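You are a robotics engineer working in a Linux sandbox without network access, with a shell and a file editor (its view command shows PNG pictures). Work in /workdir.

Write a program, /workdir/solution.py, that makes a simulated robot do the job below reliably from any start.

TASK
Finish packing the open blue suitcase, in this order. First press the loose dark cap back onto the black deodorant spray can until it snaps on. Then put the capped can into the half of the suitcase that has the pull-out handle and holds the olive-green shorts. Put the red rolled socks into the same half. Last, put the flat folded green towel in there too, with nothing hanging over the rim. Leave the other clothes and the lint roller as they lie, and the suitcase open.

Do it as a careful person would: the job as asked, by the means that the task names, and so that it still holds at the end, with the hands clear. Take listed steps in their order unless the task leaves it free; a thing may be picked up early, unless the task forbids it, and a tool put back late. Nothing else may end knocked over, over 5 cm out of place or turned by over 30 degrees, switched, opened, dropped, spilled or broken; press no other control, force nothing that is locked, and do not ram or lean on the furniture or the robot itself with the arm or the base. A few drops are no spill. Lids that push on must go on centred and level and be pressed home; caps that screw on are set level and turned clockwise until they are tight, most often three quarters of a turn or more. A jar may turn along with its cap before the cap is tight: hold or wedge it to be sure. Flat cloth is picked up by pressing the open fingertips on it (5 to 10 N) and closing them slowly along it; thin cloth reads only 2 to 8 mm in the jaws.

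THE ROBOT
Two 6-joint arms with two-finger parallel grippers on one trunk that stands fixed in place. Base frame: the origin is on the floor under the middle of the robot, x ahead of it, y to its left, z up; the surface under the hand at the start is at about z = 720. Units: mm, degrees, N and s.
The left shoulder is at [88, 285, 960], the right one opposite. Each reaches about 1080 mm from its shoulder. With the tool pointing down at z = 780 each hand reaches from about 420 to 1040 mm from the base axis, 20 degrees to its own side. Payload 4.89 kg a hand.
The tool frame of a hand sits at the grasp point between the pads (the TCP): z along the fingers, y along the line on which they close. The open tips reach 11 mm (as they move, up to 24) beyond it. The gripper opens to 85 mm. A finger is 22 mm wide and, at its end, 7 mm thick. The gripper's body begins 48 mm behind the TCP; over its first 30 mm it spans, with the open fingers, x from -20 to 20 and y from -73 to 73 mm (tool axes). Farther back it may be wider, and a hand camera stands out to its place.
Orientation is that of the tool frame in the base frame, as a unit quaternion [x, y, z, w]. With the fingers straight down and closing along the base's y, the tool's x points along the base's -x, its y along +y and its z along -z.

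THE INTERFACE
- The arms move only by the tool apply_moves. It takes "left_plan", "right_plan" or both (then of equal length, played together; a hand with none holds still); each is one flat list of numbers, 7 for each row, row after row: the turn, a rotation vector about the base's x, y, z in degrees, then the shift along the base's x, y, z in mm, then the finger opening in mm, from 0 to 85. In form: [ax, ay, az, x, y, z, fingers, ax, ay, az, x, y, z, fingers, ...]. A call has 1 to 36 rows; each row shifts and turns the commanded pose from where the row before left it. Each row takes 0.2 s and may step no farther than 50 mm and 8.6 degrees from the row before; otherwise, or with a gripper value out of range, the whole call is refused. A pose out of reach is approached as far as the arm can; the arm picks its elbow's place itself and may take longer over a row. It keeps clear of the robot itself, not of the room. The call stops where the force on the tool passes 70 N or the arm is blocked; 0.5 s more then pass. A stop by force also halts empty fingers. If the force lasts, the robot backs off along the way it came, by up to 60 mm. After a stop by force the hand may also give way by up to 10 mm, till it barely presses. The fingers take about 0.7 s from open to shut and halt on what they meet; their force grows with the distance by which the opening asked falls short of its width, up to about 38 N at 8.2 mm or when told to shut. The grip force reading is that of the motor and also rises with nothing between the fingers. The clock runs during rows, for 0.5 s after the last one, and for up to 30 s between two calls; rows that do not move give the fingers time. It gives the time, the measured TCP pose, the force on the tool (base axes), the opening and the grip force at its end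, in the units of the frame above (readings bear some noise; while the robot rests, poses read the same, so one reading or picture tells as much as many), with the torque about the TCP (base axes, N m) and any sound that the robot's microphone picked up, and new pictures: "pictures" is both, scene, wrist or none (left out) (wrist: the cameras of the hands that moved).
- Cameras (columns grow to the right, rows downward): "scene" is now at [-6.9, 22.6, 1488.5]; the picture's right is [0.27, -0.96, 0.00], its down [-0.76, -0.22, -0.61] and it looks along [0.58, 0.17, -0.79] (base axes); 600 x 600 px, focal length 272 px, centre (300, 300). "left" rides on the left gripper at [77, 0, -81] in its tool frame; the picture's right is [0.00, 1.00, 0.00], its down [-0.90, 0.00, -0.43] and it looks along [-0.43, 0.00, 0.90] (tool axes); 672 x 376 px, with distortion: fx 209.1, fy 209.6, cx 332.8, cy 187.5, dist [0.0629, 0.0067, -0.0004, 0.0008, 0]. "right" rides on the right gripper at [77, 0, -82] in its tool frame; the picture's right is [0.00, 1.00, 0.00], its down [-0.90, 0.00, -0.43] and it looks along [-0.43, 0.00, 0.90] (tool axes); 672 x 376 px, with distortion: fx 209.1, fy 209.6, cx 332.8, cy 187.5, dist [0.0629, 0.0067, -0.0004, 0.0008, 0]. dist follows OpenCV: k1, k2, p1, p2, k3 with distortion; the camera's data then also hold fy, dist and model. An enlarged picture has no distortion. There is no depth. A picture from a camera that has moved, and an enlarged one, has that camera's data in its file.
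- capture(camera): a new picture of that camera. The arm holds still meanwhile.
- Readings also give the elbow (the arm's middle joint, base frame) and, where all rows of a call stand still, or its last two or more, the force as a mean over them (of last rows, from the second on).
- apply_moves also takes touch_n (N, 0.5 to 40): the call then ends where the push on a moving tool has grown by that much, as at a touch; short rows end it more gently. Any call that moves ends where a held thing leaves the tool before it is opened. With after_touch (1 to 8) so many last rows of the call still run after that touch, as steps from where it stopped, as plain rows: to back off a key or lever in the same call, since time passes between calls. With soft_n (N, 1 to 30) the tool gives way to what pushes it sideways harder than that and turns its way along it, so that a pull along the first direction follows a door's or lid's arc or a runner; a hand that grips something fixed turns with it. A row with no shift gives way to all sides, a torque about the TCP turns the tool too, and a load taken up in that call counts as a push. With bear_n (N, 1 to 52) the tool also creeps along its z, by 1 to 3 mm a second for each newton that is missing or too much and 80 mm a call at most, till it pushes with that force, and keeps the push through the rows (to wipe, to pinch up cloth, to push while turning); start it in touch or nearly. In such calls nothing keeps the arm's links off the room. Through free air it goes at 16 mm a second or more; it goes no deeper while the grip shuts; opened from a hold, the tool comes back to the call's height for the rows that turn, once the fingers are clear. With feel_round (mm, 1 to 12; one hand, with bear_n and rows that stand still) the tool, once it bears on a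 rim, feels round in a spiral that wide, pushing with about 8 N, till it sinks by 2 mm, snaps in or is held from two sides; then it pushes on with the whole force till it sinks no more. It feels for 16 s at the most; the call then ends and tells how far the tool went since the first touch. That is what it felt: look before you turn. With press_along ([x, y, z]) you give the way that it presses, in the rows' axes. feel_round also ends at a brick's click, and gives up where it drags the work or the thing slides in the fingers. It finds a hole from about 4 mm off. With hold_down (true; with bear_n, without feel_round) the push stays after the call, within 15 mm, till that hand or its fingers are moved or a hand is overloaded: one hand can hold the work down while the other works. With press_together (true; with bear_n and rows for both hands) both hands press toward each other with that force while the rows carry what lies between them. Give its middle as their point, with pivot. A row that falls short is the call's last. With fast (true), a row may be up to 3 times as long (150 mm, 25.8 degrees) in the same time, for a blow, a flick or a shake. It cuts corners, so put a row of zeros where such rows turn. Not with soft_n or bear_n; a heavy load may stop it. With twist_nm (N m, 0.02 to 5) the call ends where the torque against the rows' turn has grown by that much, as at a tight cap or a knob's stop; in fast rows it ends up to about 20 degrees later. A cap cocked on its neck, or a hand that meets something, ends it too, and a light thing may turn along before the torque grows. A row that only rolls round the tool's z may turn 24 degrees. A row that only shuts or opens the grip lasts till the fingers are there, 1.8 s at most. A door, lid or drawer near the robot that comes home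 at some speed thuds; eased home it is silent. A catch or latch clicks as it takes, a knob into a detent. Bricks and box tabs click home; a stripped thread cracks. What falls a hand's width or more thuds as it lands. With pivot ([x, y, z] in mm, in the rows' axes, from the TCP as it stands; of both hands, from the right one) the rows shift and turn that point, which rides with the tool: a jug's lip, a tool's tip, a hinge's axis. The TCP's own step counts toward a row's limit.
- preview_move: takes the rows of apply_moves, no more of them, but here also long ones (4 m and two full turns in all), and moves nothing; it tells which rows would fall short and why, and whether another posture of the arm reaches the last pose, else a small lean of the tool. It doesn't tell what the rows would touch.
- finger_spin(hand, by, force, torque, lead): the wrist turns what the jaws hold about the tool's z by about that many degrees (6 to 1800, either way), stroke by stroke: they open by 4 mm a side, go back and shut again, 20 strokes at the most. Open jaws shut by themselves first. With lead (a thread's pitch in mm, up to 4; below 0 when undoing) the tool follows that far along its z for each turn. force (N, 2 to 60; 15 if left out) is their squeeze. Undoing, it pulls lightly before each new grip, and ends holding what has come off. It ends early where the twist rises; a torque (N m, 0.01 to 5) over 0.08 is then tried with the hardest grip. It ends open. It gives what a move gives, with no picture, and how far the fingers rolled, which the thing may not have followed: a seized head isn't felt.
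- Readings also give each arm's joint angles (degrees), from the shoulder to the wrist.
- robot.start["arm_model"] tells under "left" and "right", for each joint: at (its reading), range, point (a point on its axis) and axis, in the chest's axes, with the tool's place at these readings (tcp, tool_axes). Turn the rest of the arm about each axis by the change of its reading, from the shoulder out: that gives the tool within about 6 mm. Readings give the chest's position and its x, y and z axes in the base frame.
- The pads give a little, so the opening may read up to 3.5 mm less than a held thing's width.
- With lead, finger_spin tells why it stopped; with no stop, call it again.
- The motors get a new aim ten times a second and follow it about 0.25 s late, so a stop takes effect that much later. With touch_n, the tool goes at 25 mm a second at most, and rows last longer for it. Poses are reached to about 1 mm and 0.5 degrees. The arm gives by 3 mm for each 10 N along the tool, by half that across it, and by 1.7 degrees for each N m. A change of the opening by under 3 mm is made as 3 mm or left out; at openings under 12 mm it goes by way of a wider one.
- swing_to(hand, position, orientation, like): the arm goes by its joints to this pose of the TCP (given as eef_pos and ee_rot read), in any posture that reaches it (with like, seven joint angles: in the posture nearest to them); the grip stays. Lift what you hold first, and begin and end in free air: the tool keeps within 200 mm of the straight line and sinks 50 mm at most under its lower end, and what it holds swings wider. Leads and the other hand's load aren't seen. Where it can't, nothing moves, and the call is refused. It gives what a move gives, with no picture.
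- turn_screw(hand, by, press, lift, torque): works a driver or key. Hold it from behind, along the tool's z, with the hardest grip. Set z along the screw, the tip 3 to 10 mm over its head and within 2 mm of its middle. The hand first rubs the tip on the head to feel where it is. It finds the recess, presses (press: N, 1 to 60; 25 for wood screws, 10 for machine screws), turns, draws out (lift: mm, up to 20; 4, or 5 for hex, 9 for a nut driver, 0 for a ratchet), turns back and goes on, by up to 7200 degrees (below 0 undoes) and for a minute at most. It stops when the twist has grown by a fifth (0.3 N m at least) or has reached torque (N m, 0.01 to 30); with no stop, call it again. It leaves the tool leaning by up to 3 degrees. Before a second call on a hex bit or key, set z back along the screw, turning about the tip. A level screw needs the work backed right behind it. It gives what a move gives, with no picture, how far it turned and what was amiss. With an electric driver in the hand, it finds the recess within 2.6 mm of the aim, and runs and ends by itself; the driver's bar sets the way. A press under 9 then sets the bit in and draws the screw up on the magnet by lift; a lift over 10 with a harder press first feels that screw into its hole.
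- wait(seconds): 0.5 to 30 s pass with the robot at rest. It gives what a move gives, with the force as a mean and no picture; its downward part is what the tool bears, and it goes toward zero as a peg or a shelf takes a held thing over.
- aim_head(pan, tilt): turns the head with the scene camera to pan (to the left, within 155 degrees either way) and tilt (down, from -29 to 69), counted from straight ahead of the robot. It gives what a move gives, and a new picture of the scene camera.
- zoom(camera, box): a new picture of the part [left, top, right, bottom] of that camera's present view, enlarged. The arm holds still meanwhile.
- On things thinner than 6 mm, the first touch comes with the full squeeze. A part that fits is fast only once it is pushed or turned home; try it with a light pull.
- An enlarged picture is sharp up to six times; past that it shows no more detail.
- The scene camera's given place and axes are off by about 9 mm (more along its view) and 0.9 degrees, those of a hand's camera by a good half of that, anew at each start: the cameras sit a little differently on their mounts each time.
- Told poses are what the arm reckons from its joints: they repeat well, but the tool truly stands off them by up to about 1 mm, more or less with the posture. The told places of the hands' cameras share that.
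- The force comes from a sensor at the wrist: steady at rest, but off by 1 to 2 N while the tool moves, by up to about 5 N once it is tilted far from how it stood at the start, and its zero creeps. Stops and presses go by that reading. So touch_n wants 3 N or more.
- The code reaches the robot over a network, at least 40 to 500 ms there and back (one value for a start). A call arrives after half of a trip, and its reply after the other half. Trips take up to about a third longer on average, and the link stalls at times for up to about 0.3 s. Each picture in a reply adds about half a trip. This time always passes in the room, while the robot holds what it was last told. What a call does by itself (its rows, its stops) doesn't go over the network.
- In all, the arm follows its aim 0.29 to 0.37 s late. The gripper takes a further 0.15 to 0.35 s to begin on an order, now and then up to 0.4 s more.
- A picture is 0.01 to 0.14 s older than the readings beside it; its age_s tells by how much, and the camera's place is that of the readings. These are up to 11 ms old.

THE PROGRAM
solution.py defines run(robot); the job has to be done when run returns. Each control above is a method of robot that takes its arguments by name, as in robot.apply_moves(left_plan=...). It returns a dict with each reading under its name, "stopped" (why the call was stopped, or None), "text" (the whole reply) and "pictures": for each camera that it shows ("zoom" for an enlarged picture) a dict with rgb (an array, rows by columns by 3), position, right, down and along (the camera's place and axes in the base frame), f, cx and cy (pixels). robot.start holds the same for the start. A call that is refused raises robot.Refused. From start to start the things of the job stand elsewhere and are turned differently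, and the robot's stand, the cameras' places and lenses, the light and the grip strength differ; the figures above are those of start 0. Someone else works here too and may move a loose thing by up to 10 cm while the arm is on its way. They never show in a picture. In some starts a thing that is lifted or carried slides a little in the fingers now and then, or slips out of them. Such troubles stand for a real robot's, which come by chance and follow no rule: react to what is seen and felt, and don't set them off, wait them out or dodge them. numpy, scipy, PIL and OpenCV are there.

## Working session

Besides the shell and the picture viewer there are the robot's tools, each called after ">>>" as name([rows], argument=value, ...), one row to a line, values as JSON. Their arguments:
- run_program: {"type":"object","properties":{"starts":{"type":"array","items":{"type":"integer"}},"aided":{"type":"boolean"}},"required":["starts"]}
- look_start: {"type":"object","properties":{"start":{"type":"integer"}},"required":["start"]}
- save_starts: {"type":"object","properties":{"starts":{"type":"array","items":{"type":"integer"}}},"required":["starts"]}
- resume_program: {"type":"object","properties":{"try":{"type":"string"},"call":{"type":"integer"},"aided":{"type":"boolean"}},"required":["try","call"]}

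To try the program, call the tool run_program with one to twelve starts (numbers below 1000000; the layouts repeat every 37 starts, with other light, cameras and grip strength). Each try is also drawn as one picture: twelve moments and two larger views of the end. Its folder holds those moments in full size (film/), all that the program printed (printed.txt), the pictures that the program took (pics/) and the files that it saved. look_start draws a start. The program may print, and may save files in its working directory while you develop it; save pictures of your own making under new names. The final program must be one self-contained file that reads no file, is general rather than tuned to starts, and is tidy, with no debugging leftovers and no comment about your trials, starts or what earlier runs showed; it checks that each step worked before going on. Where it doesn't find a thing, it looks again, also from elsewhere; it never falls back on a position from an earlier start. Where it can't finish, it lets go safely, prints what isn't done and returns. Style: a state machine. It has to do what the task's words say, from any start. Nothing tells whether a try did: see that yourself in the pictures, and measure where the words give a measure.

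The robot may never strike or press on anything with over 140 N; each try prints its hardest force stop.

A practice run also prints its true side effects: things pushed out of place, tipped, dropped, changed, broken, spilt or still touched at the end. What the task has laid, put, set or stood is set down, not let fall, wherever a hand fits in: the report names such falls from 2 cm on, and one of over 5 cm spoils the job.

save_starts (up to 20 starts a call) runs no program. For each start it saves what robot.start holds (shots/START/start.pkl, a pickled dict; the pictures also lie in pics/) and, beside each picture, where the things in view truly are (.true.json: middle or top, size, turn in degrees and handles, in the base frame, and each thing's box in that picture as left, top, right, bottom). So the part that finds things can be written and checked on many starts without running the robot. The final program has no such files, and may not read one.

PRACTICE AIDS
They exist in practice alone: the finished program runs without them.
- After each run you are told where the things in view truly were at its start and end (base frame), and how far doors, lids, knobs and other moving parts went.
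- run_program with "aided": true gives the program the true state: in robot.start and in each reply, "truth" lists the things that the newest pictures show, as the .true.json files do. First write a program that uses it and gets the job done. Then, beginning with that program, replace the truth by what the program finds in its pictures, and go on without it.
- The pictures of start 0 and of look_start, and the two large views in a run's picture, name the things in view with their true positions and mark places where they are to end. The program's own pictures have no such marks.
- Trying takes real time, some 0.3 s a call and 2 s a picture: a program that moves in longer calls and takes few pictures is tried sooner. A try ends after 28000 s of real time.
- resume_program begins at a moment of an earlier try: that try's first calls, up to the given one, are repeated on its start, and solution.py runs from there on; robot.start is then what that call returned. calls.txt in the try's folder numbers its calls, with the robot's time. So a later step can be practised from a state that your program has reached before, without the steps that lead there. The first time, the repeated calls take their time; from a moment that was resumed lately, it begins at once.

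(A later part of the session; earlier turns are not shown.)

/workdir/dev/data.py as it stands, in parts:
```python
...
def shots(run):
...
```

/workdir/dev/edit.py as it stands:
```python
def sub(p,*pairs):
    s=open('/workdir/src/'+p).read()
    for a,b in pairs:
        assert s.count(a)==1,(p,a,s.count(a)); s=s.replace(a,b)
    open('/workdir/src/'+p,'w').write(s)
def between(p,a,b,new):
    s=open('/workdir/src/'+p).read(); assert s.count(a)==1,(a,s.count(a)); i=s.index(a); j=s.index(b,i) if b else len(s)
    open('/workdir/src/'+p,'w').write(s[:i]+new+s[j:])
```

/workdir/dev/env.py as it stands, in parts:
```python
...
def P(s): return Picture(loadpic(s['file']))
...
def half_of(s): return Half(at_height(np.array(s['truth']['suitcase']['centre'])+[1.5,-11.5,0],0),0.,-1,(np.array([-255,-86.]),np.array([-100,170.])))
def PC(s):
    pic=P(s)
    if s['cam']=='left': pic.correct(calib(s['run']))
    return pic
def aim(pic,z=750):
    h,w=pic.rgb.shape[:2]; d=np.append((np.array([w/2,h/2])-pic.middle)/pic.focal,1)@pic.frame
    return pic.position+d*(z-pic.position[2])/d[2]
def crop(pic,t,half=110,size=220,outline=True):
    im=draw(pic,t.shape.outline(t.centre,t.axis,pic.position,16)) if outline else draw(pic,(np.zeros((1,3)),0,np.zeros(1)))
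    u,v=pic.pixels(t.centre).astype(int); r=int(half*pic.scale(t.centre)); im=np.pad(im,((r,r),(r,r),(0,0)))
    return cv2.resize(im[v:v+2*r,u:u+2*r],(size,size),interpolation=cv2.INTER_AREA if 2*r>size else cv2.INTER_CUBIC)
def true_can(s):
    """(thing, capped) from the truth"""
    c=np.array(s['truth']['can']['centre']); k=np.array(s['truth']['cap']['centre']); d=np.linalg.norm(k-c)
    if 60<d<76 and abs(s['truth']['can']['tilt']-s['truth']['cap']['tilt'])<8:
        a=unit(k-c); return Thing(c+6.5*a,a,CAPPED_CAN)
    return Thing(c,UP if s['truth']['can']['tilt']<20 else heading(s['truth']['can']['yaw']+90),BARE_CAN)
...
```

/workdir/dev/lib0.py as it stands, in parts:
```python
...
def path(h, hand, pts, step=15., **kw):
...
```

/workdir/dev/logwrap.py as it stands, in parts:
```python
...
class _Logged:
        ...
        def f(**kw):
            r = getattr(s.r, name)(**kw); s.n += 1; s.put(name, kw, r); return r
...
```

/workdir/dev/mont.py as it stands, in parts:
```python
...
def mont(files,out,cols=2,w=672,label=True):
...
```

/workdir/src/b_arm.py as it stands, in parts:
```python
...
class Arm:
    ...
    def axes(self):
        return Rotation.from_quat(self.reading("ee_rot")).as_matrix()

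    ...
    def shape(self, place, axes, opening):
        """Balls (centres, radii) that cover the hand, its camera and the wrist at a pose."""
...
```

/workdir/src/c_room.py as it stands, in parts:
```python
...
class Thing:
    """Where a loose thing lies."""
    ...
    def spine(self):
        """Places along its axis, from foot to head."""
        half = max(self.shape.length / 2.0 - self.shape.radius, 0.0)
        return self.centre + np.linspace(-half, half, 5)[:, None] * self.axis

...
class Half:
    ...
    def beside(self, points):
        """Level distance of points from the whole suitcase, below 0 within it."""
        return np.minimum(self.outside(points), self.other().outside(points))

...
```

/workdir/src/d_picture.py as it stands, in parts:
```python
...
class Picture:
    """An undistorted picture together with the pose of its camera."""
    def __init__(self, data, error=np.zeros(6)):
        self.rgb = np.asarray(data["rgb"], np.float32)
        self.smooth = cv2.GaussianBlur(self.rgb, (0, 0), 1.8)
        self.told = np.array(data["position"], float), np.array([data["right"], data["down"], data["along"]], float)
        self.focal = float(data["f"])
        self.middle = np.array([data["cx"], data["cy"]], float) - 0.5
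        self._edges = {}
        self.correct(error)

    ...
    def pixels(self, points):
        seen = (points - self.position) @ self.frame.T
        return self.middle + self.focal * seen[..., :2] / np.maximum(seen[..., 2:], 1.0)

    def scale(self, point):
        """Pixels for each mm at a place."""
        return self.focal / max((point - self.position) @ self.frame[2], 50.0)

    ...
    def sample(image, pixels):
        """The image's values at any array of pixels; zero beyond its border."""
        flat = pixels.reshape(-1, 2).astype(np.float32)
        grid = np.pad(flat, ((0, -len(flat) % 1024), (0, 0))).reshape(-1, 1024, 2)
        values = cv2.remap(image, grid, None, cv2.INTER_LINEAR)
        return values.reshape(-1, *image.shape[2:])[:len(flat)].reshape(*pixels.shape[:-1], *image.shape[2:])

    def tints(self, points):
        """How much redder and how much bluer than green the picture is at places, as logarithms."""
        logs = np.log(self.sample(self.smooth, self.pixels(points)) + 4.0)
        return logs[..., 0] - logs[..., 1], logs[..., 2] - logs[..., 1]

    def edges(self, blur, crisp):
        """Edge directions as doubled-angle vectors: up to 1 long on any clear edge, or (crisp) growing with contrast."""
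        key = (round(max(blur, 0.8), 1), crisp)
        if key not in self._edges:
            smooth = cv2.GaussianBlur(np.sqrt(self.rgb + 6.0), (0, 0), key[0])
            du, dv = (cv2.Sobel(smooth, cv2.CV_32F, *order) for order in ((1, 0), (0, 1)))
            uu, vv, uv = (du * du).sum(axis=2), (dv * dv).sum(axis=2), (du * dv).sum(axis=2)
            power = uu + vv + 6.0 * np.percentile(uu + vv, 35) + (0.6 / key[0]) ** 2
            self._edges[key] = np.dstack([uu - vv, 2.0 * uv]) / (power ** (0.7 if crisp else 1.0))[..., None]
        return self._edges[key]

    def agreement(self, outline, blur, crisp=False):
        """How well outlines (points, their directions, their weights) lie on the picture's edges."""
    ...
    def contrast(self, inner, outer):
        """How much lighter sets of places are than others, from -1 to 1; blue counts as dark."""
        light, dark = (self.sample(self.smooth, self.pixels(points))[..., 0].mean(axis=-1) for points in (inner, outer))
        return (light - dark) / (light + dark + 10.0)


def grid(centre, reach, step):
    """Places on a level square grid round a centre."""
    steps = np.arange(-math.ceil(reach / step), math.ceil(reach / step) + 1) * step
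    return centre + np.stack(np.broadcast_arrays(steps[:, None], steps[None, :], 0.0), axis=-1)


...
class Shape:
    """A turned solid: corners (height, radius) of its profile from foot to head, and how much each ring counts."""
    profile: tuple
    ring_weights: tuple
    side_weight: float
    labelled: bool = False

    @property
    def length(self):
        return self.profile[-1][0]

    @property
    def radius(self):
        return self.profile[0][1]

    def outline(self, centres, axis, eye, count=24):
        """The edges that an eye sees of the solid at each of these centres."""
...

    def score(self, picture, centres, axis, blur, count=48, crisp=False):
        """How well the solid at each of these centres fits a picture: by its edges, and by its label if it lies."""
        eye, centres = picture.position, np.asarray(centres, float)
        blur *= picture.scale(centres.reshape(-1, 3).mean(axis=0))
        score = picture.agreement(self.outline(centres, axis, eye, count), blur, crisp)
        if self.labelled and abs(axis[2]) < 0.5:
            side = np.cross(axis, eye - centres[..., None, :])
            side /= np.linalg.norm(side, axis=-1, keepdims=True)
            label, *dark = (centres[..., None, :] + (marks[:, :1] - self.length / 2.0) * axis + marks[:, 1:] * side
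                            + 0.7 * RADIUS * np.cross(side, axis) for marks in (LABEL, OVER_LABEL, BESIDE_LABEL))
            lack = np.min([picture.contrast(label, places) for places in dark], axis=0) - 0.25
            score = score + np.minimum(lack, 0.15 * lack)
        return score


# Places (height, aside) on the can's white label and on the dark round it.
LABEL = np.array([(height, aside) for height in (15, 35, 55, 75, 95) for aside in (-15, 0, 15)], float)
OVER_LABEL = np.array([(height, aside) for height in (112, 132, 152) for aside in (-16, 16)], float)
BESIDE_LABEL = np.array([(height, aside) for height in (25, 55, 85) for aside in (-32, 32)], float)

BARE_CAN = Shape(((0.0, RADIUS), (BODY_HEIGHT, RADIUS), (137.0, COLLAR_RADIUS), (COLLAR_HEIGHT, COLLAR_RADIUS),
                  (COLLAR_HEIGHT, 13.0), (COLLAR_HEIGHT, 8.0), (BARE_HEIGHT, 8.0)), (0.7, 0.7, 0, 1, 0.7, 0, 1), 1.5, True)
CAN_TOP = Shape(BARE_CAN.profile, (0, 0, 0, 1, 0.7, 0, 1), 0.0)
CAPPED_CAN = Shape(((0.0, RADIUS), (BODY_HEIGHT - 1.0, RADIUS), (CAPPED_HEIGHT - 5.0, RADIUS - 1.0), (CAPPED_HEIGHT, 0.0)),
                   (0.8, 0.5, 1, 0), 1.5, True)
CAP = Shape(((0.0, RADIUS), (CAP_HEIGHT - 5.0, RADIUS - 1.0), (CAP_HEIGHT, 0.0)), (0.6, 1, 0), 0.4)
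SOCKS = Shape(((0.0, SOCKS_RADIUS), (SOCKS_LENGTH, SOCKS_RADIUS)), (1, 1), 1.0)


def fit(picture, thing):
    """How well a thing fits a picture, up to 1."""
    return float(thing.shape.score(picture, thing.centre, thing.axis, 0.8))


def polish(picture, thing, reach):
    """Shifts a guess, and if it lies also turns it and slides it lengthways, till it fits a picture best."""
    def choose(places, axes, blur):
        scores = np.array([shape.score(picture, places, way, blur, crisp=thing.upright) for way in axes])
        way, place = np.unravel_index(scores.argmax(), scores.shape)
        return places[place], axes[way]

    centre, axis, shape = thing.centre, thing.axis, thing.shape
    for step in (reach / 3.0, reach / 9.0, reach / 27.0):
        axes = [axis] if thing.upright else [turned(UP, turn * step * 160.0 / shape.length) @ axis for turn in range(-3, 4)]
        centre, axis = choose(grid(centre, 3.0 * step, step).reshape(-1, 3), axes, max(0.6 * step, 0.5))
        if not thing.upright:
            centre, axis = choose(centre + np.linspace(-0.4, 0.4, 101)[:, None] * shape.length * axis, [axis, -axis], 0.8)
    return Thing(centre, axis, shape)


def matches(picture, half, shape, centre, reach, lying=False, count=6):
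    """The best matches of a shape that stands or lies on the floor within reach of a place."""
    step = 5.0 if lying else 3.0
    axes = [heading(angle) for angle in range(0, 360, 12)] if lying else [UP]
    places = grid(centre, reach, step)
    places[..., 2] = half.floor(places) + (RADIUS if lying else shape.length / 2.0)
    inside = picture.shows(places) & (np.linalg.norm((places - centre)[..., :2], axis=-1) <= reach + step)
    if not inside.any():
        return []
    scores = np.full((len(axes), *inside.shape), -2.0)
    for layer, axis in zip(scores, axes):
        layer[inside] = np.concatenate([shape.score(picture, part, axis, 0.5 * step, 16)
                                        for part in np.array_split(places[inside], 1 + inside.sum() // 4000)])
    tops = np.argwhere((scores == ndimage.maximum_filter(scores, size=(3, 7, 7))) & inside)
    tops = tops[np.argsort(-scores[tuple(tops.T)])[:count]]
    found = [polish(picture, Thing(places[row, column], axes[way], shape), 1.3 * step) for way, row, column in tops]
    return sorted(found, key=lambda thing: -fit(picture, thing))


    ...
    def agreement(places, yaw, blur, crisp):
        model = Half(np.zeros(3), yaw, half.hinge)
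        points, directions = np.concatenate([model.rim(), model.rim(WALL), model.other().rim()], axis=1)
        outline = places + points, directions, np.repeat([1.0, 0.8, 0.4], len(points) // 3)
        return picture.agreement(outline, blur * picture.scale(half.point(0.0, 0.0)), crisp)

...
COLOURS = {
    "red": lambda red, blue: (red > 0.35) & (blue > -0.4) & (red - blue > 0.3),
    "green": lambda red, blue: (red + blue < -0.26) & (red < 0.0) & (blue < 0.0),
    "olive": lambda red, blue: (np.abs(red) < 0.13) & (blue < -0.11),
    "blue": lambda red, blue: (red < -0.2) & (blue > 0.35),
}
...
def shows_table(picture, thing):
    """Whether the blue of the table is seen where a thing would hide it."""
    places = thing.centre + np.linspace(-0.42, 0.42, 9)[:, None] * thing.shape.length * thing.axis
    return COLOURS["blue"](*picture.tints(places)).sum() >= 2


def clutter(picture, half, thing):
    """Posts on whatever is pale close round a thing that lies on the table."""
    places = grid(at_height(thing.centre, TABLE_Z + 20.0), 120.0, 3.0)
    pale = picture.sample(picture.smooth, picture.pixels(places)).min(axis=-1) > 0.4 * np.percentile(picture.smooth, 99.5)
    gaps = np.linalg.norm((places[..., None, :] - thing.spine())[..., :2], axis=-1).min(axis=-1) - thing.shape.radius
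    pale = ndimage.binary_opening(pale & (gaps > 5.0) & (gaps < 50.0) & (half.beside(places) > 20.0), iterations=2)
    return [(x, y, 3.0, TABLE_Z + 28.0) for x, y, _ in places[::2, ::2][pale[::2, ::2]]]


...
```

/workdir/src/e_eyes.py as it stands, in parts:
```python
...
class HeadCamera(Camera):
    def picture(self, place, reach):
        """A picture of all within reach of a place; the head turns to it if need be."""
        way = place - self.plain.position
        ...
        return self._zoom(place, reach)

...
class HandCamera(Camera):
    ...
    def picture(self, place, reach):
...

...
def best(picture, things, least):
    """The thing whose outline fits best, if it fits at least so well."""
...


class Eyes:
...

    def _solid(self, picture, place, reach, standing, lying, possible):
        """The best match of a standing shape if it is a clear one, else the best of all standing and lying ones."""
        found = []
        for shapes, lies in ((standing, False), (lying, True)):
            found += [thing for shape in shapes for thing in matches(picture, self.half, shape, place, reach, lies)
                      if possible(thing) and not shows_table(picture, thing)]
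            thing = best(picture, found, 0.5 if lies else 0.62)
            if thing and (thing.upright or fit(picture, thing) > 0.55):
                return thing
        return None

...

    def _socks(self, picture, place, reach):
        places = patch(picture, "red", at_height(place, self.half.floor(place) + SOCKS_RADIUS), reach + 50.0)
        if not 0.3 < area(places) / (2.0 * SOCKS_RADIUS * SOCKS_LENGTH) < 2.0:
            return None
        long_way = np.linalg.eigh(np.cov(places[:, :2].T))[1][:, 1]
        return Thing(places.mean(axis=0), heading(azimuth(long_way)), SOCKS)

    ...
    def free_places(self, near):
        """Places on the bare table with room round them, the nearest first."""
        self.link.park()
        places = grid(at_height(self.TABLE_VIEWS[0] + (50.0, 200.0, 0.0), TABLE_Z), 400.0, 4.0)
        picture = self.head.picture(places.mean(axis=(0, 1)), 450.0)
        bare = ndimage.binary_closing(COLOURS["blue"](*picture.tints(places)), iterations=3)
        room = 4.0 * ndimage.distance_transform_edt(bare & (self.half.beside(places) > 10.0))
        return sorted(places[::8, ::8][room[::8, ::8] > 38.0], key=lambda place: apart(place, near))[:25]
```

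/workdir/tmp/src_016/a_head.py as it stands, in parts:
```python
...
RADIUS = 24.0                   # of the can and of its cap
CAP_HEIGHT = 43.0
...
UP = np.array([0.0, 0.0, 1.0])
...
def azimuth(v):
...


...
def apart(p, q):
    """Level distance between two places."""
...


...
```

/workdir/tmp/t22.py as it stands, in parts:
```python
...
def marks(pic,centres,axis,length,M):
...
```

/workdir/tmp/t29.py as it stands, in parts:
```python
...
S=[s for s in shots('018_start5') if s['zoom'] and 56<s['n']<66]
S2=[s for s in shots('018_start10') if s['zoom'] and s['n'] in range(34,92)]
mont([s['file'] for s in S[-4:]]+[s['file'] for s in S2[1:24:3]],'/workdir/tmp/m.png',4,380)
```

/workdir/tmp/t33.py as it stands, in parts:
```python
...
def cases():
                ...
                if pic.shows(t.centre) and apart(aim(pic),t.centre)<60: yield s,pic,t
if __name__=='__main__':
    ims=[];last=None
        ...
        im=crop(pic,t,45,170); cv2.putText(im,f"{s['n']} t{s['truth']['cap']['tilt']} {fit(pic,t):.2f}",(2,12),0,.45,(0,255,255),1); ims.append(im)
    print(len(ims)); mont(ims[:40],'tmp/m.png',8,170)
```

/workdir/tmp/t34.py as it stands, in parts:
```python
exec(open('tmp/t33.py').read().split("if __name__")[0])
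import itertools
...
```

```bash
cd /workdir && python3 - <<'E'
import sys; sys.path.insert(0,'dev')
from edit import *
sub('d_picture.py',('CAP = Shape(((0.0, RADIUS), (CAP_HEIGHT - 5.0, RADIUS - 1.0), (CAP_HEIGHT, 0.0)), (0.6, 1, 0), 0.4)',
'CAP = Shape(((0.0, RADIUS), (CAP_HEIGHT - 3.0, RADIUS - 0.5), (CAP_HEIGHT - 1.0, RADIUS - 1.5), (CAP_HEIGHT, 0.0)),\n            (1, 0, 1, 0), 1.4)'))
E
cat > tmp/t35.py <<'E'
exec(open('tmp/t33.py').read().split("if __name__")[0])
last=None;ims=[];o=[]
for s,pic,t in cases():
    key=(round(pic.position[0]/20),round(pic.position[1]/20),round(pic.position[2]/20),round(t.centre[0]/8),round(t.centre[1]/8))
    if key!=last and not t.upright:
        h=half_of(s); f=[x for x in matches(pic,h,CAP,t.centre,100.,True,int(sys.argv[1])) if not shows_table(pic,x)]
        if not f: print(s['n'],'none'); continue
        ang=(azimuth(f[0].axis)-azimuth(t.axis)+90)%180-90; e=apart(f[0].centre,t.centre); tp=polish(pic,t,4.)
        o.append((fit(pic,f[0]),max([fit(pic,x) for x in f if apart(x.centre,t.centre)>30],default=0)))
        if abs(ang)>12 or e>5:
            im=crop(pic,f[0],60,200); cv2.putText(im,f"{s['n']} {fit(pic,f[0]):.2f} true {fit(pic,tp):.2f}",(2,12),0,.45,(0,255,255),1); ims.append(im)
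    last=key
o=np.array(o); print(len(o),len(ims),np.sort(o[:,0]).round(2),np.sort(o[:,1]).round(2)); mont(ims[:21],'tmp/m.png',7,200)
E
python3 tmp/t35.py 6
```

```text
78 none
31 15 [0.38 0.4  0.45 0.48 0.52 0.52 0.57 0.65 0.66 0.66 0.66 0.67 0.68 0.68
 0.69 0.69 0.7  0.7  0.7  0.7  0.71 0.72 0.72 0.72 0.72 0.73 0.73 0.73
 0.74 0.76 0.8 ] [0.   0.   0.   0.   0.   0.   0.   0.   0.   0.   0.   0.   0.   0.
 0.   0.   0.3  0.36 0.38 0.39 0.4  0.4  0.4  0.42 0.45 0.45 0.48 0.52
 0.53 0.54 0.58]
```

View /workdir/tmp/m.png

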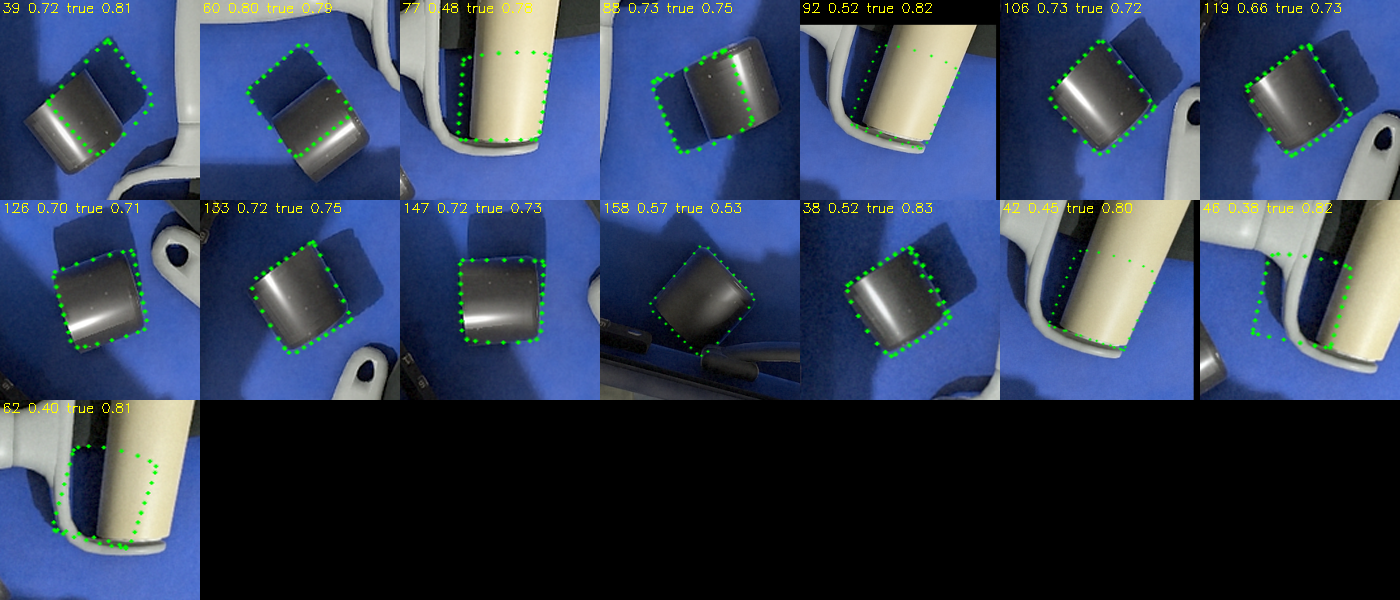

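```bash
cd /workdir && python3 - <<'E'
import sys; sys.path.insert(0,'dev')
from edit import *
sub('d_picture.py',('    labelled: bool = False\n','    look: object = None         # scores its skin when it lies\n'))
between('d_picture.py','    def score(self, picture','BARE_CAN = ','''    def score(self, picture, centres, axis, blur, count=48, crisp=False):
        """How well the solid at each of these centres fits a picture: by its edges, and by its skin if it lies."""
        def skin(heights, asides):
            side = np.cross(axis, eye - centres[..., None, :])
            side /= np.linalg.norm(side, axis=-1, keepdims=True)
            along, aside = (marks.reshape(-1, 1) for marks in np.meshgrid(heights, asides))
            return centres[..., None, :] + (along - self.length / 2.0) * axis + aside * side + 0.7 * RADIUS * np.cross(side, axis)

        eye, centres = picture.position, np.asarray(centres, float)
        blur *= picture.scale(centres.reshape(-1, 3).mean(axis=0))
        score = picture.agreement(self.outline(centres, axis, eye, count), blur, crisp)
        return score + self.look(picture, skin, axis, blur) if abs(axis[2]) < 0.5 else score


def labelled(picture, skin, axis, blur):
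    """The can's label is lighter than the can above it and than what lies beside it."""
    label, darker = skin((15, 35, 55, 75, 95), (-15, 0, 15)), (skin((112, 132, 152), (-16, 16)), skin((25, 55, 85), (-32, 32)))
    lack = np.min([picture.contrast(label, places) for places in darker], axis=0) - 0.25
    return np.minimum(lack, 0.15 * lack)


def glossy(picture, skin, axis, blur):
    """The cap is grey, and shaded in streaks along its axis."""
    places = skin((8, 21, 34), (-16, -8, 0, 8, 16))
    colour = np.clip(np.hypot(*picture.tints(places)) - 0.25, 0.0, 0.6).mean(axis=-1)
    return 0.25 * picture.agreement((places, axis, np.ones(15)), blur) - 0.05 - colour


''')
sub('d_picture.py',('(0.7, 0.7, 0, 1, 0.7, 0, 1), 1.5, True)','(0.7, 0.7, 0, 1, 0.7, 0, 1), 1.5, labelled)'),('(0.8, 0.5, 1, 0), 1.5, True)','(0.8, 0.5, 1, 0), 1.5, labelled)'),('(1, 0, 1, 0), 1.4)','(1, 0, 1, 0), 1.4, glossy)'))
E
python3 tmp/t35.py 6; cp tmp/m.png tmp/m1.png;  python3 dev/log.py 6 26 50 can | cut -c1-200;  python3 - <<'E'
import sys; sys.path.insert(0,'dev')
from env import *
ims=[]
for s in shots('021_start6'):
    if s['zoom'] and s['cam']=='left' and s['n'] in (41,43,47,49,65,69,75,77):
        pic=PC(s); t=true_can(s); r=[]
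        for a in (1,-1):
            u=Thing(t.centre,a*t.axis,BARE_CAN); r.append(polish(pic,u,4.)); print(s['n'],a,round(fit(pic,u),2),round(fit(pic,r[-1]),2),(r[-1].centre-t.centre).round(),round(azimuth(r[-1].axis)))
        ims.append(crop(pic,max(r,key=lambda x:fit(pic,x)),110,340))
mont(ims,'tmp/m.png',4,340)
E
```

```text
32 0 [0.52 0.56 0.64 0.64 0.64 0.66 0.69 0.7  0.7  0.7  0.72 0.73 0.75 0.76
 0.77 0.77 0.78 0.78 0.78 0.79 0.8  0.81 0.83 0.83 0.84 0.84 0.84 0.85
 0.86 0.87 0.87 0.9 ] [0.27 0.28 0.28 0.29 0.29 0.32 0.32 0.32 0.33 0.34 0.37 0.38 0.38 0.39
 0.41 0.42 0.43 0.44 0.46 0.49 0.5  0.51 0.51 0.51 0.52 0.52 0.56 0.58
 0.59 0.59 0.61 0.62]
26 zoom scene can[343,183,797]t0
     > plan left o85.0 sl65.0 room 40 z [-0.58, -0.69, -0.42] goal [554.0, 202.0, 744.0]
27 50.2 survey  [380.0,222.1,938.6] Fz 1.6 w 85.2  can[343,183,797]t0
28 zoom left can[343,183,797]t0
     > best 0.74 0.34 ; check can 1.9 bare [343.2, 180.6, 797.0] up err [0.2, -2.4, 0.0]
29 55.3 survey touch=4.0 [380.5,224.0,858.8] Fz 1.2 w 85.2  can[343,183,797]t0
30 zoom left can[343,183,797]t0
     > best 0.54 0.28 ; check can 2.1 bare [341.6, 179.1, 797.0] up err [-1.4, -3.9, 0.0]
31 60.5 survey touch=4.0 [340.1,179.6,797.4] Fz 1.4 w 85.2  can[343,183,797]t0
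32 62.3 survey  [340.5,179.7,797.6] Fz 1.5 w 47.5  can[343,183,797]t0
33 64.8 survey  [340.8,178.9,1011.5] Fz -0.7 w 47.5  can[344,182,1011]t0
34 69.2 survey  [340.4,179.4,962.6] Fz -2.3 w 47.5  can[341,180,967]t90
35 72.5 survey  [553.9,201.3,842.7] Fz -2.5 w 47.5  can[554,202,847]t90
36 76.4 survey touch=4.5 [555.2,201.3,779.1] Fz -2.2 w 47.5 stopped in row 15 (left h can[555,202,783]t92
37 78.9 survey touch=10.0 [553.1,202.8,752.4] Fz 0.4 w 47.5 stopped in row 8 (left ha can[553,203,757]t109
38 80.5 survey  [553.1,202.8,752.5] Fz -0.6 w 67.2  can[561,195,744]t90
39 83.3 survey  [527.6,225.6,955.1] Fz -1.0 w 67.6  can[561,195,744]t90
40 85.3 survey  [600.1,203.3,966.8] Fz 0.2 w 85.2  can[561,195,744]t90
41 zoom left can[561,195,744]t90
     > best 0.36 0.34 ; best 0.73 0.61 ; spot can left bare [561.7, 193.9, 744.0] 171 err [0.7, -1.1, 0.0]
42 89.7 size_up  [607.3,195.3,965.7] Fz -0.1 w 85.2  can[561,195,744]t90
43 zoom left can[561,195,744]t90
     > best 0.37 0.33 ; best 0.72 0.66 ; spot can left bare [561.6, 193.8, 744.0] 170 err [0.6, -1.2, 0.0]
44 96.4 stand_can  [429.7,640.6,1101.1] Fz -0.3 w 85.2  can[561,195,744]t90
45 zoom scene can[561,195,744]t90
     > plan left o62.0 sl65.0 room 4 z [0.38, -0.3, -0.88] goal [394.0, 202.0, 797.0]
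46 100.3 stand_can  [546.6,222.2,929.4] Fz -0.3 w 62.4  can[561,195,744]t90
47 zoom left can[561,195,744]t90
     > best 0.56 ; check can 31.4 bare [592.4, 188.3, 744.0] -9 err [31.4, -6.7, 0.0] ; plan left o62.0 sl65.0 room 5 z [-0.46, -0.16, -0.88] goal [394.0, 202.0, 797.0]
48 107.1 stand_can  [616.7,210.9,930.5] Fz 1.4 w 62.4  can[561,195,744]t90
49 zoom left can[561,195,744]t90
     > best 0.82 ; check can 30.9 bare [561.9, 193.2, 744.0] 171 err [0.9, -1.8, 0.0] ; plan left o62.0 sl65.0 room 4 z [0.38, -0.3, -0.88] goal [394.0, 202.0, 797.0]
50 113.9 stand_can  [547.2,220.1,929.3] Fz -0.7 w 62.4  can[561,195,744]t90
41 1 0.15 0.71 [ 1. -0.  0.] 172
41 -1 0.65 0.74 [ 1. -1.  0.] 171
43 1 0.12 0.61 [ 1. -0.  0.] 173
43 -1 0.65 0.72 [ 0. -2.  0.] 171
47 1 0.14 0.56 [32. -6.  0.] -9
47 -1 0.43 0.56 [32. -6.  0.] -9
49 1 -0.03 0.8 [ 1. -2.  0.] 172
49 -1 0.61 0.82 [ 1. -2.  0.] 171
69 1 -0.05 0.61 [32. -9.  0.] -12
69 -1 0.39 0.67 [32. -7.  0.] -9
75 1 -0.04 0.62 [ 1. -1.  0.] 169
75 -1 0.63 0.82 [ 1. -2.  0.] 171
77 1 0.14 0.55 [32. -6.  0.] -9
77 -1 0.39 0.55 [32. -6.  0.] -9Traceback (most recent call last):
  File "/workdir/tmp/t35.py", line 13, in <module>
    o=np.array(o); print(len(o),len(ims),np.sort(o[:,0]).round(2),np.sort(o[:,1]).round(2)); mont(ims[:21],'tmp/m.png',7,200)
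                                                                                             ~~~~^^^^^^^^^^^^^^^^^^^^^^^^^^^^
  File "/workdir/dev/mont.py", line 14, in mont
    cv2.imwrite(out,np.vstack(rows))
                    ~~~~~~~~~^^^^^^
    return _nx.concatenate(arrs, 0, dtype=dtype, casting=casting)
           ~~~~~~~~~~~~~~~^^^^^^^^^^^^^^^^^^^^^^^^^^^^^^^^^^^^^^^
ValueError: need at least one array to concatenate
```

View /workdir/tmp/m.png

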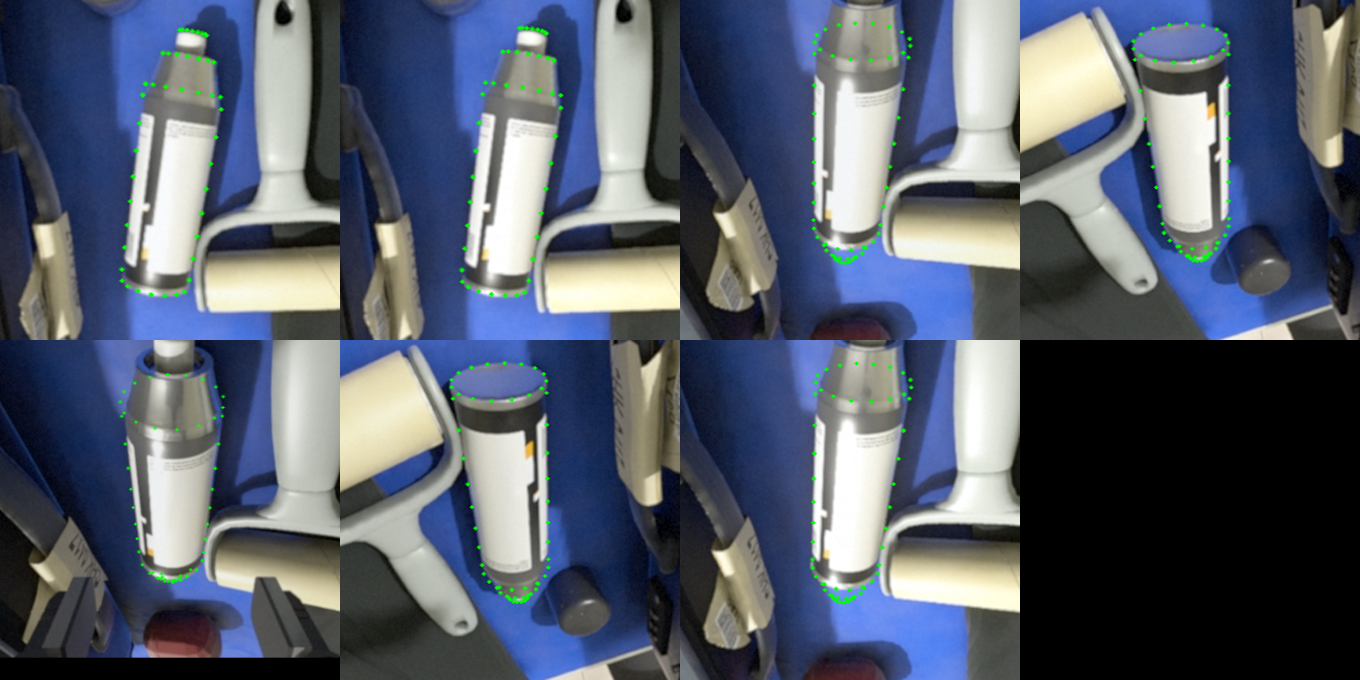

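```bash
cd /workdir && python3 - <<'E'
import sys; sys.path.insert(0,'dev')
from edit import *
sub('d_picture.py',('''def polish(picture, thing, reach):
    """Shifts a guess, and if it lies also turns it and slides it lengthways, till it fits a picture best."""''','''def polish(picture, thing, reach, senses=(1.0,)):
    """Shifts a guess, and if it lies also turns it and slides it lengthways in these senses, till it fits a picture best."""'''),
('''            centre, axis = choose(centre + np.linspace(-0.4, 0.4, 101)[:, None] * shape.length * axis, [axis, -axis], 0.8)
''','''            slides = np.linspace(-0.4, 0.4, 101)[:, None] * shape.length * axis
            centre, axis = choose(centre + slides, [sense * axis for sense in senses], 0.8)
'''),
('''Thing(places[row, column], axes[way], shape), 1.3 * step) for''','''Thing(places[row, column], axes[way], shape), 1.3 * step, (1.0, -1.0)) for'''))
E
python3 - <<'E'
import sys; sys.path.insert(0,'dev')
from env import *
for s in shots('021_start6'):
    if s['zoom'] and s['cam']=='left' and s['n'] in (47,49,69,75,77):
        pic=PC(s); t=true_can(s); u=Thing(t.centre+[2,2,0],-t.axis,BARE_CAN); r=polish(pic,u,9.); print(s['n'],round(fit(pic,r),2),(r.centre-t.centre).round(),round(azimuth(r.axis)))
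ims=[]
for run,n in (('021_start6',45),('021_start0',24)):
    s=[s for s in shots(run) if s['n']==n][0]; pic=P(s); h=half_of(s)
    places=grid(np.array([570.,250,720]),400.,4.)
    bare=ndimage.binary_closing(COLOURS['blue'](*pic.tints(places)),iterations=3)
    room=4*ndimage.distance_transform_edt(bare&(h.beside(places)>10))
    im=Picture.sample(pic.rgb,pic.pixels(places))[:,:,::-1].copy(); im[room>38]=(0,200,200); im[room>50]=(0,255,0)
    ims.append(cv2.resize(im[::-1,::-1].astype(np.uint8),(603,603),interpolation=0))
mont(ims,'tmp/m.png',2,603)
E
```

```text
47 0.55 [ 1. -2.  0.] 171
49 0.82 [ 1. -2.  0.] 171
69 0.54 [ 1. -2.  0.] 171
75 0.82 [ 1. -2.  0.] 171
77 0.54 [ 1. -1.  0.] 171
```

View /workdir/tmp/m.png

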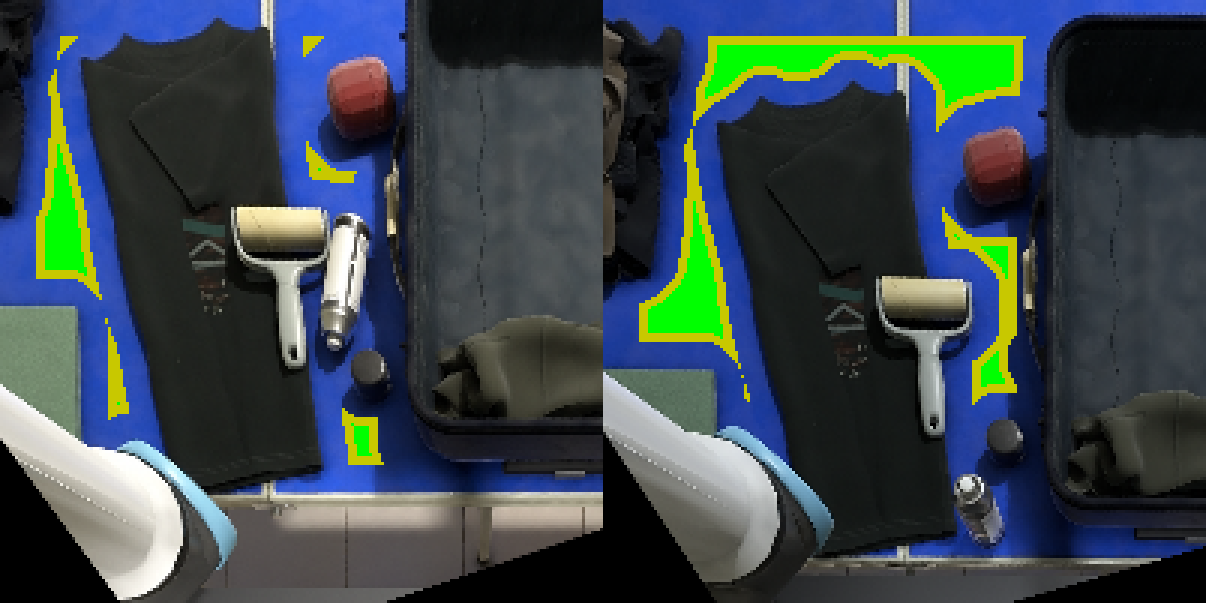

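```bash
cd /workdir && python3 - <<'E'
import sys; sys.path.insert(0,'dev')
from edit import *
sub('e_eyes.py',('places[::8, ::8][room[::8, ::8] > 38.0]','places[::4, ::4][room[::4, ::4] > 52.0]'))
E
cat > tmp/t36.py <<'E'
import sys; sys.path.insert(0,'dev')
from env import *
S=[s for s in shots('018_start10') if s['zoom'] and s['n']>36 and s['state']=='size_up']
ims=[];seen=set()
for s in S:
    pic=PC(s); c=aim(pic); key=(s['cam'],round(c[0]/60),round(c[1]/60))
    if key in seen: continue
    seen.add(key); h=half_of(s); t0=time.time(); reach=380. if s['cam']=='scene' else 180.
    can=Thing(np.array(s['truth']['can']['centre'],float),UP,BARE_CAN)
    def ok(cap):
        sight = cap.centre + np.linspace(0.0, 0.6, 40)[:, None, None] * (pic.position - cap.centre)
        return np.linalg.norm(sight - can.spine(), axis=-1).min() > RADIUS + 12.0 and not shows_table(pic,cap)
    f=[x for x in matches(pic,h,CAP,c,reach,True) if ok(x)]; u=[x for x in matches(pic,h,CAP,c,reach) if ok(x)]
    a=fit(pic,f[0]) if f else 0; b=fit(pic,u[0]) if u else 0
    print(s['n'],s['cam'],f'{a:.2f} {b:.2f} {time.time()-t0:.0f}s',end=' | ')
    for x,v in ((f,a),(u,b)):
        if v>.52: im=crop(pic,x[0],70,190); cv2.putText(im,f"{s['n']} {v:.2f}",(2,12),0,.45,(0,255,255),1); ims.append(im)
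mont(ims[:21],'tmp/m.png',7,190)
E
python3 tmp/t36.py
```

```text
37 left 0.58 0.50 2s | 39 left 0.54 0.38 1s | 41 scene 0.63 0.00 5s | 43 scene 0.54 0.52 5s | 45 left 0.50 0.34 1s | 47 left 0.67 0.39 1s | 49 left 0.53 0.35 1s | 60 left 0.57 0.00 1s | 64 left 0.57 0.38 1s | 78 scene 0.58 0.55 5s | 79 right 0.67 0.44 1s | 81 right 0.70 0.44 1s | 83 right 0.88 0.49 1s | 99 right 0.68 0.48 1s | 101 right 0.86 0.49 1s | 113 right 0.73 0.50 2s | 115 right 0.71 0.48 1s | 117 right 0.83 0.47 1s | 119 right 0.70 0.49 1s | 
```

View /workdir/tmp/m.png

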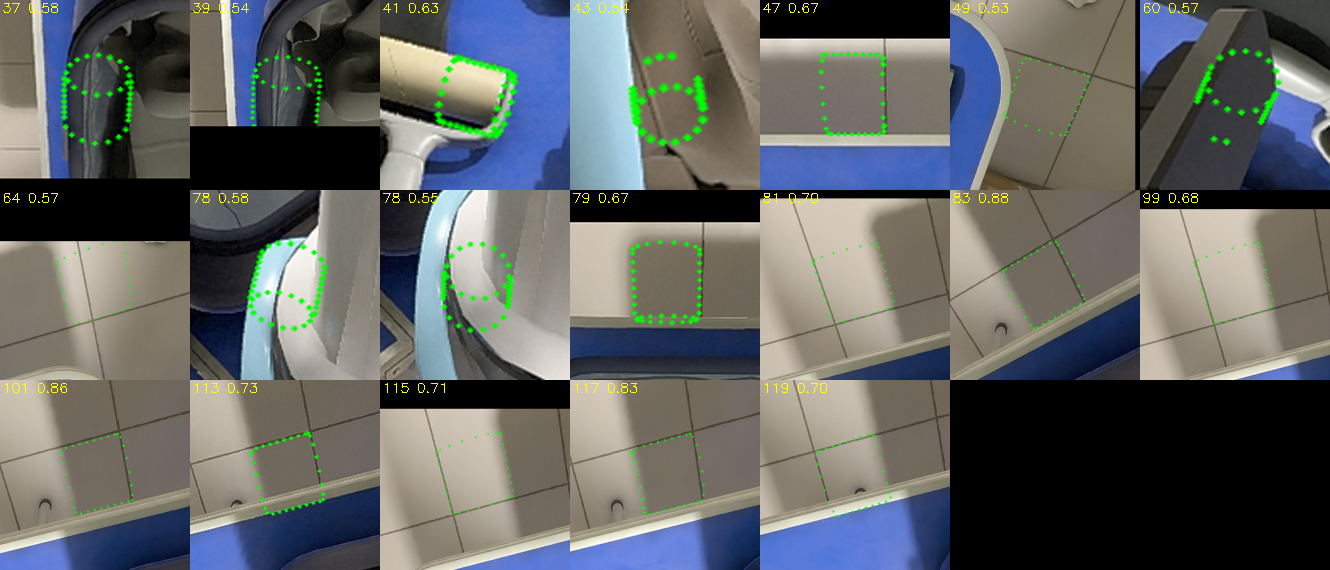

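```bash
cd /workdir && cat > tmp/t37.py <<'E'
exec(open('tmp/t33.py').read().split("if __name__")[0])
def ratio(pic,t):
    p=skin(pic,t,(8,21,34),(-42,-20,0,20,42)).reshape(-1,3); v=pic.sample(pic.smooth,pic.pixels(p)).mean(axis=-1)
    return round(float(np.percentile(v,30)/np.percentile(pic.smooth,99.5)),2),int(np.percentile(v,30))
print(sorted({ratio(pic,polish(pic,t,4.)) for s,pic,t in cases() if not t.upright}))
o=[]
for s in shots('018_start10'):
    if s['n'] in (41,47,49,64,78,79,81,83,99,101,113,115,117,119) and s['zoom']:
        pic=PC(s); f=matches(pic,half_of(s),CAP,aim(pic),380. if s['cam']=='scene' else 180.,True); o.append(ratio(pic,f[0]))
print(sorted(o))
E
python3 tmp/t37.py
```

```text
[(0.09, 15), (0.09, 16), (0.09, 20), (0.1, 18), (0.1, 21), (0.1, 23), (0.11, 20), (0.11, 22), (0.11, 23), (0.11, 24), (0.13, 26), (0.13, 27), (0.13, 28), (0.13, 29), (0.14, 27), (0.14, 28), (0.14, 29), (0.14, 30), (0.14, 32), (0.15, 25), (0.15, 28), (0.15, 29), (0.15, 30), (0.15, 31), (0.16, 30), (0.16, 31), (0.16, 33), (0.18, 33), (0.18, 35), (0.18, 36)]
[(0.27, 59), (0.33, 70), (0.34, 70), (0.35, 72), (0.35, 75), (0.36, 71), (0.39, 79), (0.46, 74), (0.56, 115), (0.61, 143), (0.72, 150), (0.73, 154), (0.73, 155), (0.86, 204)]
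```

```bash
cd /workdir && python3 - <<'E'
import sys; sys.path.insert(0,'dev')
from edit import *
sub('d_picture.py',('''        self.told = np.array''','''        self.white = np.percentile(self.smooth, 99.5) + 1.0
        self.told = np.array'''),
('''    def edges(self, blur''','''    def paleness(self, points):
        """How near to white the picture is at places, from 0 to 1."""
        return self.sample(self.smooth, self.pixels(points)).min(axis=-1) / self.white

    def edges(self, blur'''),
('''    """The cap is grey, and shaded in streaks along its axis."""''','''    """The cap is dark grey, and shaded in streaks along its axis."""'''),
('''    return 0.25 * picture.agreement((places, axis, np.ones(15)), blur) - 0.05 - colour
''','''    pallor = np.maximum(np.percentile(picture.paleness(places), 30.0, axis=-1) - 0.2, 0.0)
    return 0.25 * picture.agreement((places, axis, np.ones(15)), blur) - 0.05 - colour - 3.0 * pallor
'''),
('''    pale = picture.sample(picture.smooth, picture.pixels(places)).min(axis=-1) > 0.4 * np.percentile(picture.smooth, 99.5)
''',''),
('ndimage.binary_opening(pale & (gaps > 5.0) & (gaps < 50.0) & (half.beside(places) > 20.0), iterations=2)',
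 'ndimage.binary_opening((picture.paleness(places) > 0.4) & (gaps > 5.0) & (gaps < 50.0)\n                                  & (half.beside(places) > 20.0), iterations=2)'))
between('e_eyes.py','    def _solid(','    def _socks','''    def _solid(self, picture, place, reach, standing, lying, clear, possible=lambda thing: True):
        """The best match of a standing shape if it is a clear one, else the best of all standing and lying ones."""
        found = []
        for shapes, lies, least in ((standing, False, clear), (lying, True, 0.5)):
            found += [thing for shape in shapes for thing in matches(picture, self.half, shape, place, reach, lies)
                      if possible(thing) and not shows_table(picture, thing)]
            thing = best(picture, found, least)
            if thing and (thing.upright or fit(picture, thing) > clear - 0.1):
                return thing
        return None

    def _can(self, picture, place, reach):
        shapes = BARE_CAN, CAPPED_CAN
        return self._solid(picture, place, reach, shapes, shapes[self.link.snapped:], 0.62)

    def _cap(self, picture, place, reach):
        def clear_of_can(cap):
            sight = cap.centre + np.linspace(0.0, 0.6, 40)[:, None, None] * (picture.position - cap.centre)
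            return np.linalg.norm(sight - self.seen["can"].spine(), axis=-1).min() > RADIUS + 12.0

        return self._solid(picture, place, reach, [CAP], [CAP], 0.72, clear_of_can)

''')
E
python3 tmp/t36.py; echo; python3 tmp/t35.py 6 2>&1 | head -8;  python3 dev/mkmess.py "{0:['lay_cap'], 6:['lay_can'], 2:['lay_cap'], 1:['lay_can']}" && ./build.sh dev tmp/inject.py
```

```text
37 left 0.58 0.50 2s | 39 left 0.54 0.38 2s | 41 scene 0.62 0.00 7s | 43 scene 0.50 0.52 6s | 45 left 0.34 0.34 1s | 47 left 0.18 0.39 2s | 49 left 0.40 0.35 1s | 60 left 0.60 0.00 2s | 64 left 0.37 0.38 1s | 78 scene 0.59 0.55 6s | 79 right 0.52 0.44 2s | 81 right 0.40 0.44 1s | 83 right 0.42 0.49 1s | 99 right 0.42 0.48 1s | 101 right 0.55 0.49 1s | 113 right 0.47 0.50 2s | 115 right 0.46 0.48 1s | 117 right 0.54 0.47 2s | 119 right 0.45 0.49 1s | 
32 0 [0.52 0.56 0.64 0.64 0.64 0.66 0.69 0.7  0.7  0.7  0.72 0.73 0.75 0.76
 0.77 0.77 0.78 0.78 0.78 0.79 0.8  0.81 0.83 0.83 0.84 0.84 0.84 0.85
 0.86 0.87 0.87 0.9 ] [0.25 0.27 0.28 0.28 0.29 0.29 0.29 0.3  0.3  0.31 0.32 0.32 0.32 0.33
 0.33 0.34 0.34 0.34 0.35 0.36 0.37 0.37 0.38 0.38 0.39 0.39 0.4  0.4
 0.41 0.41 0.43 0.6 ]
Traceback (most recent call last):
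  File "/workdir/tmp/t35.py", line 13, in <module>
    o=np.array(o); print(len(o),len(ims),np.sort(o[:,0]).round(2),np.sort(o[:,1]).round(2)); mont(ims[:21],'tmp/m.png',7,200)
1488 solution.py
```

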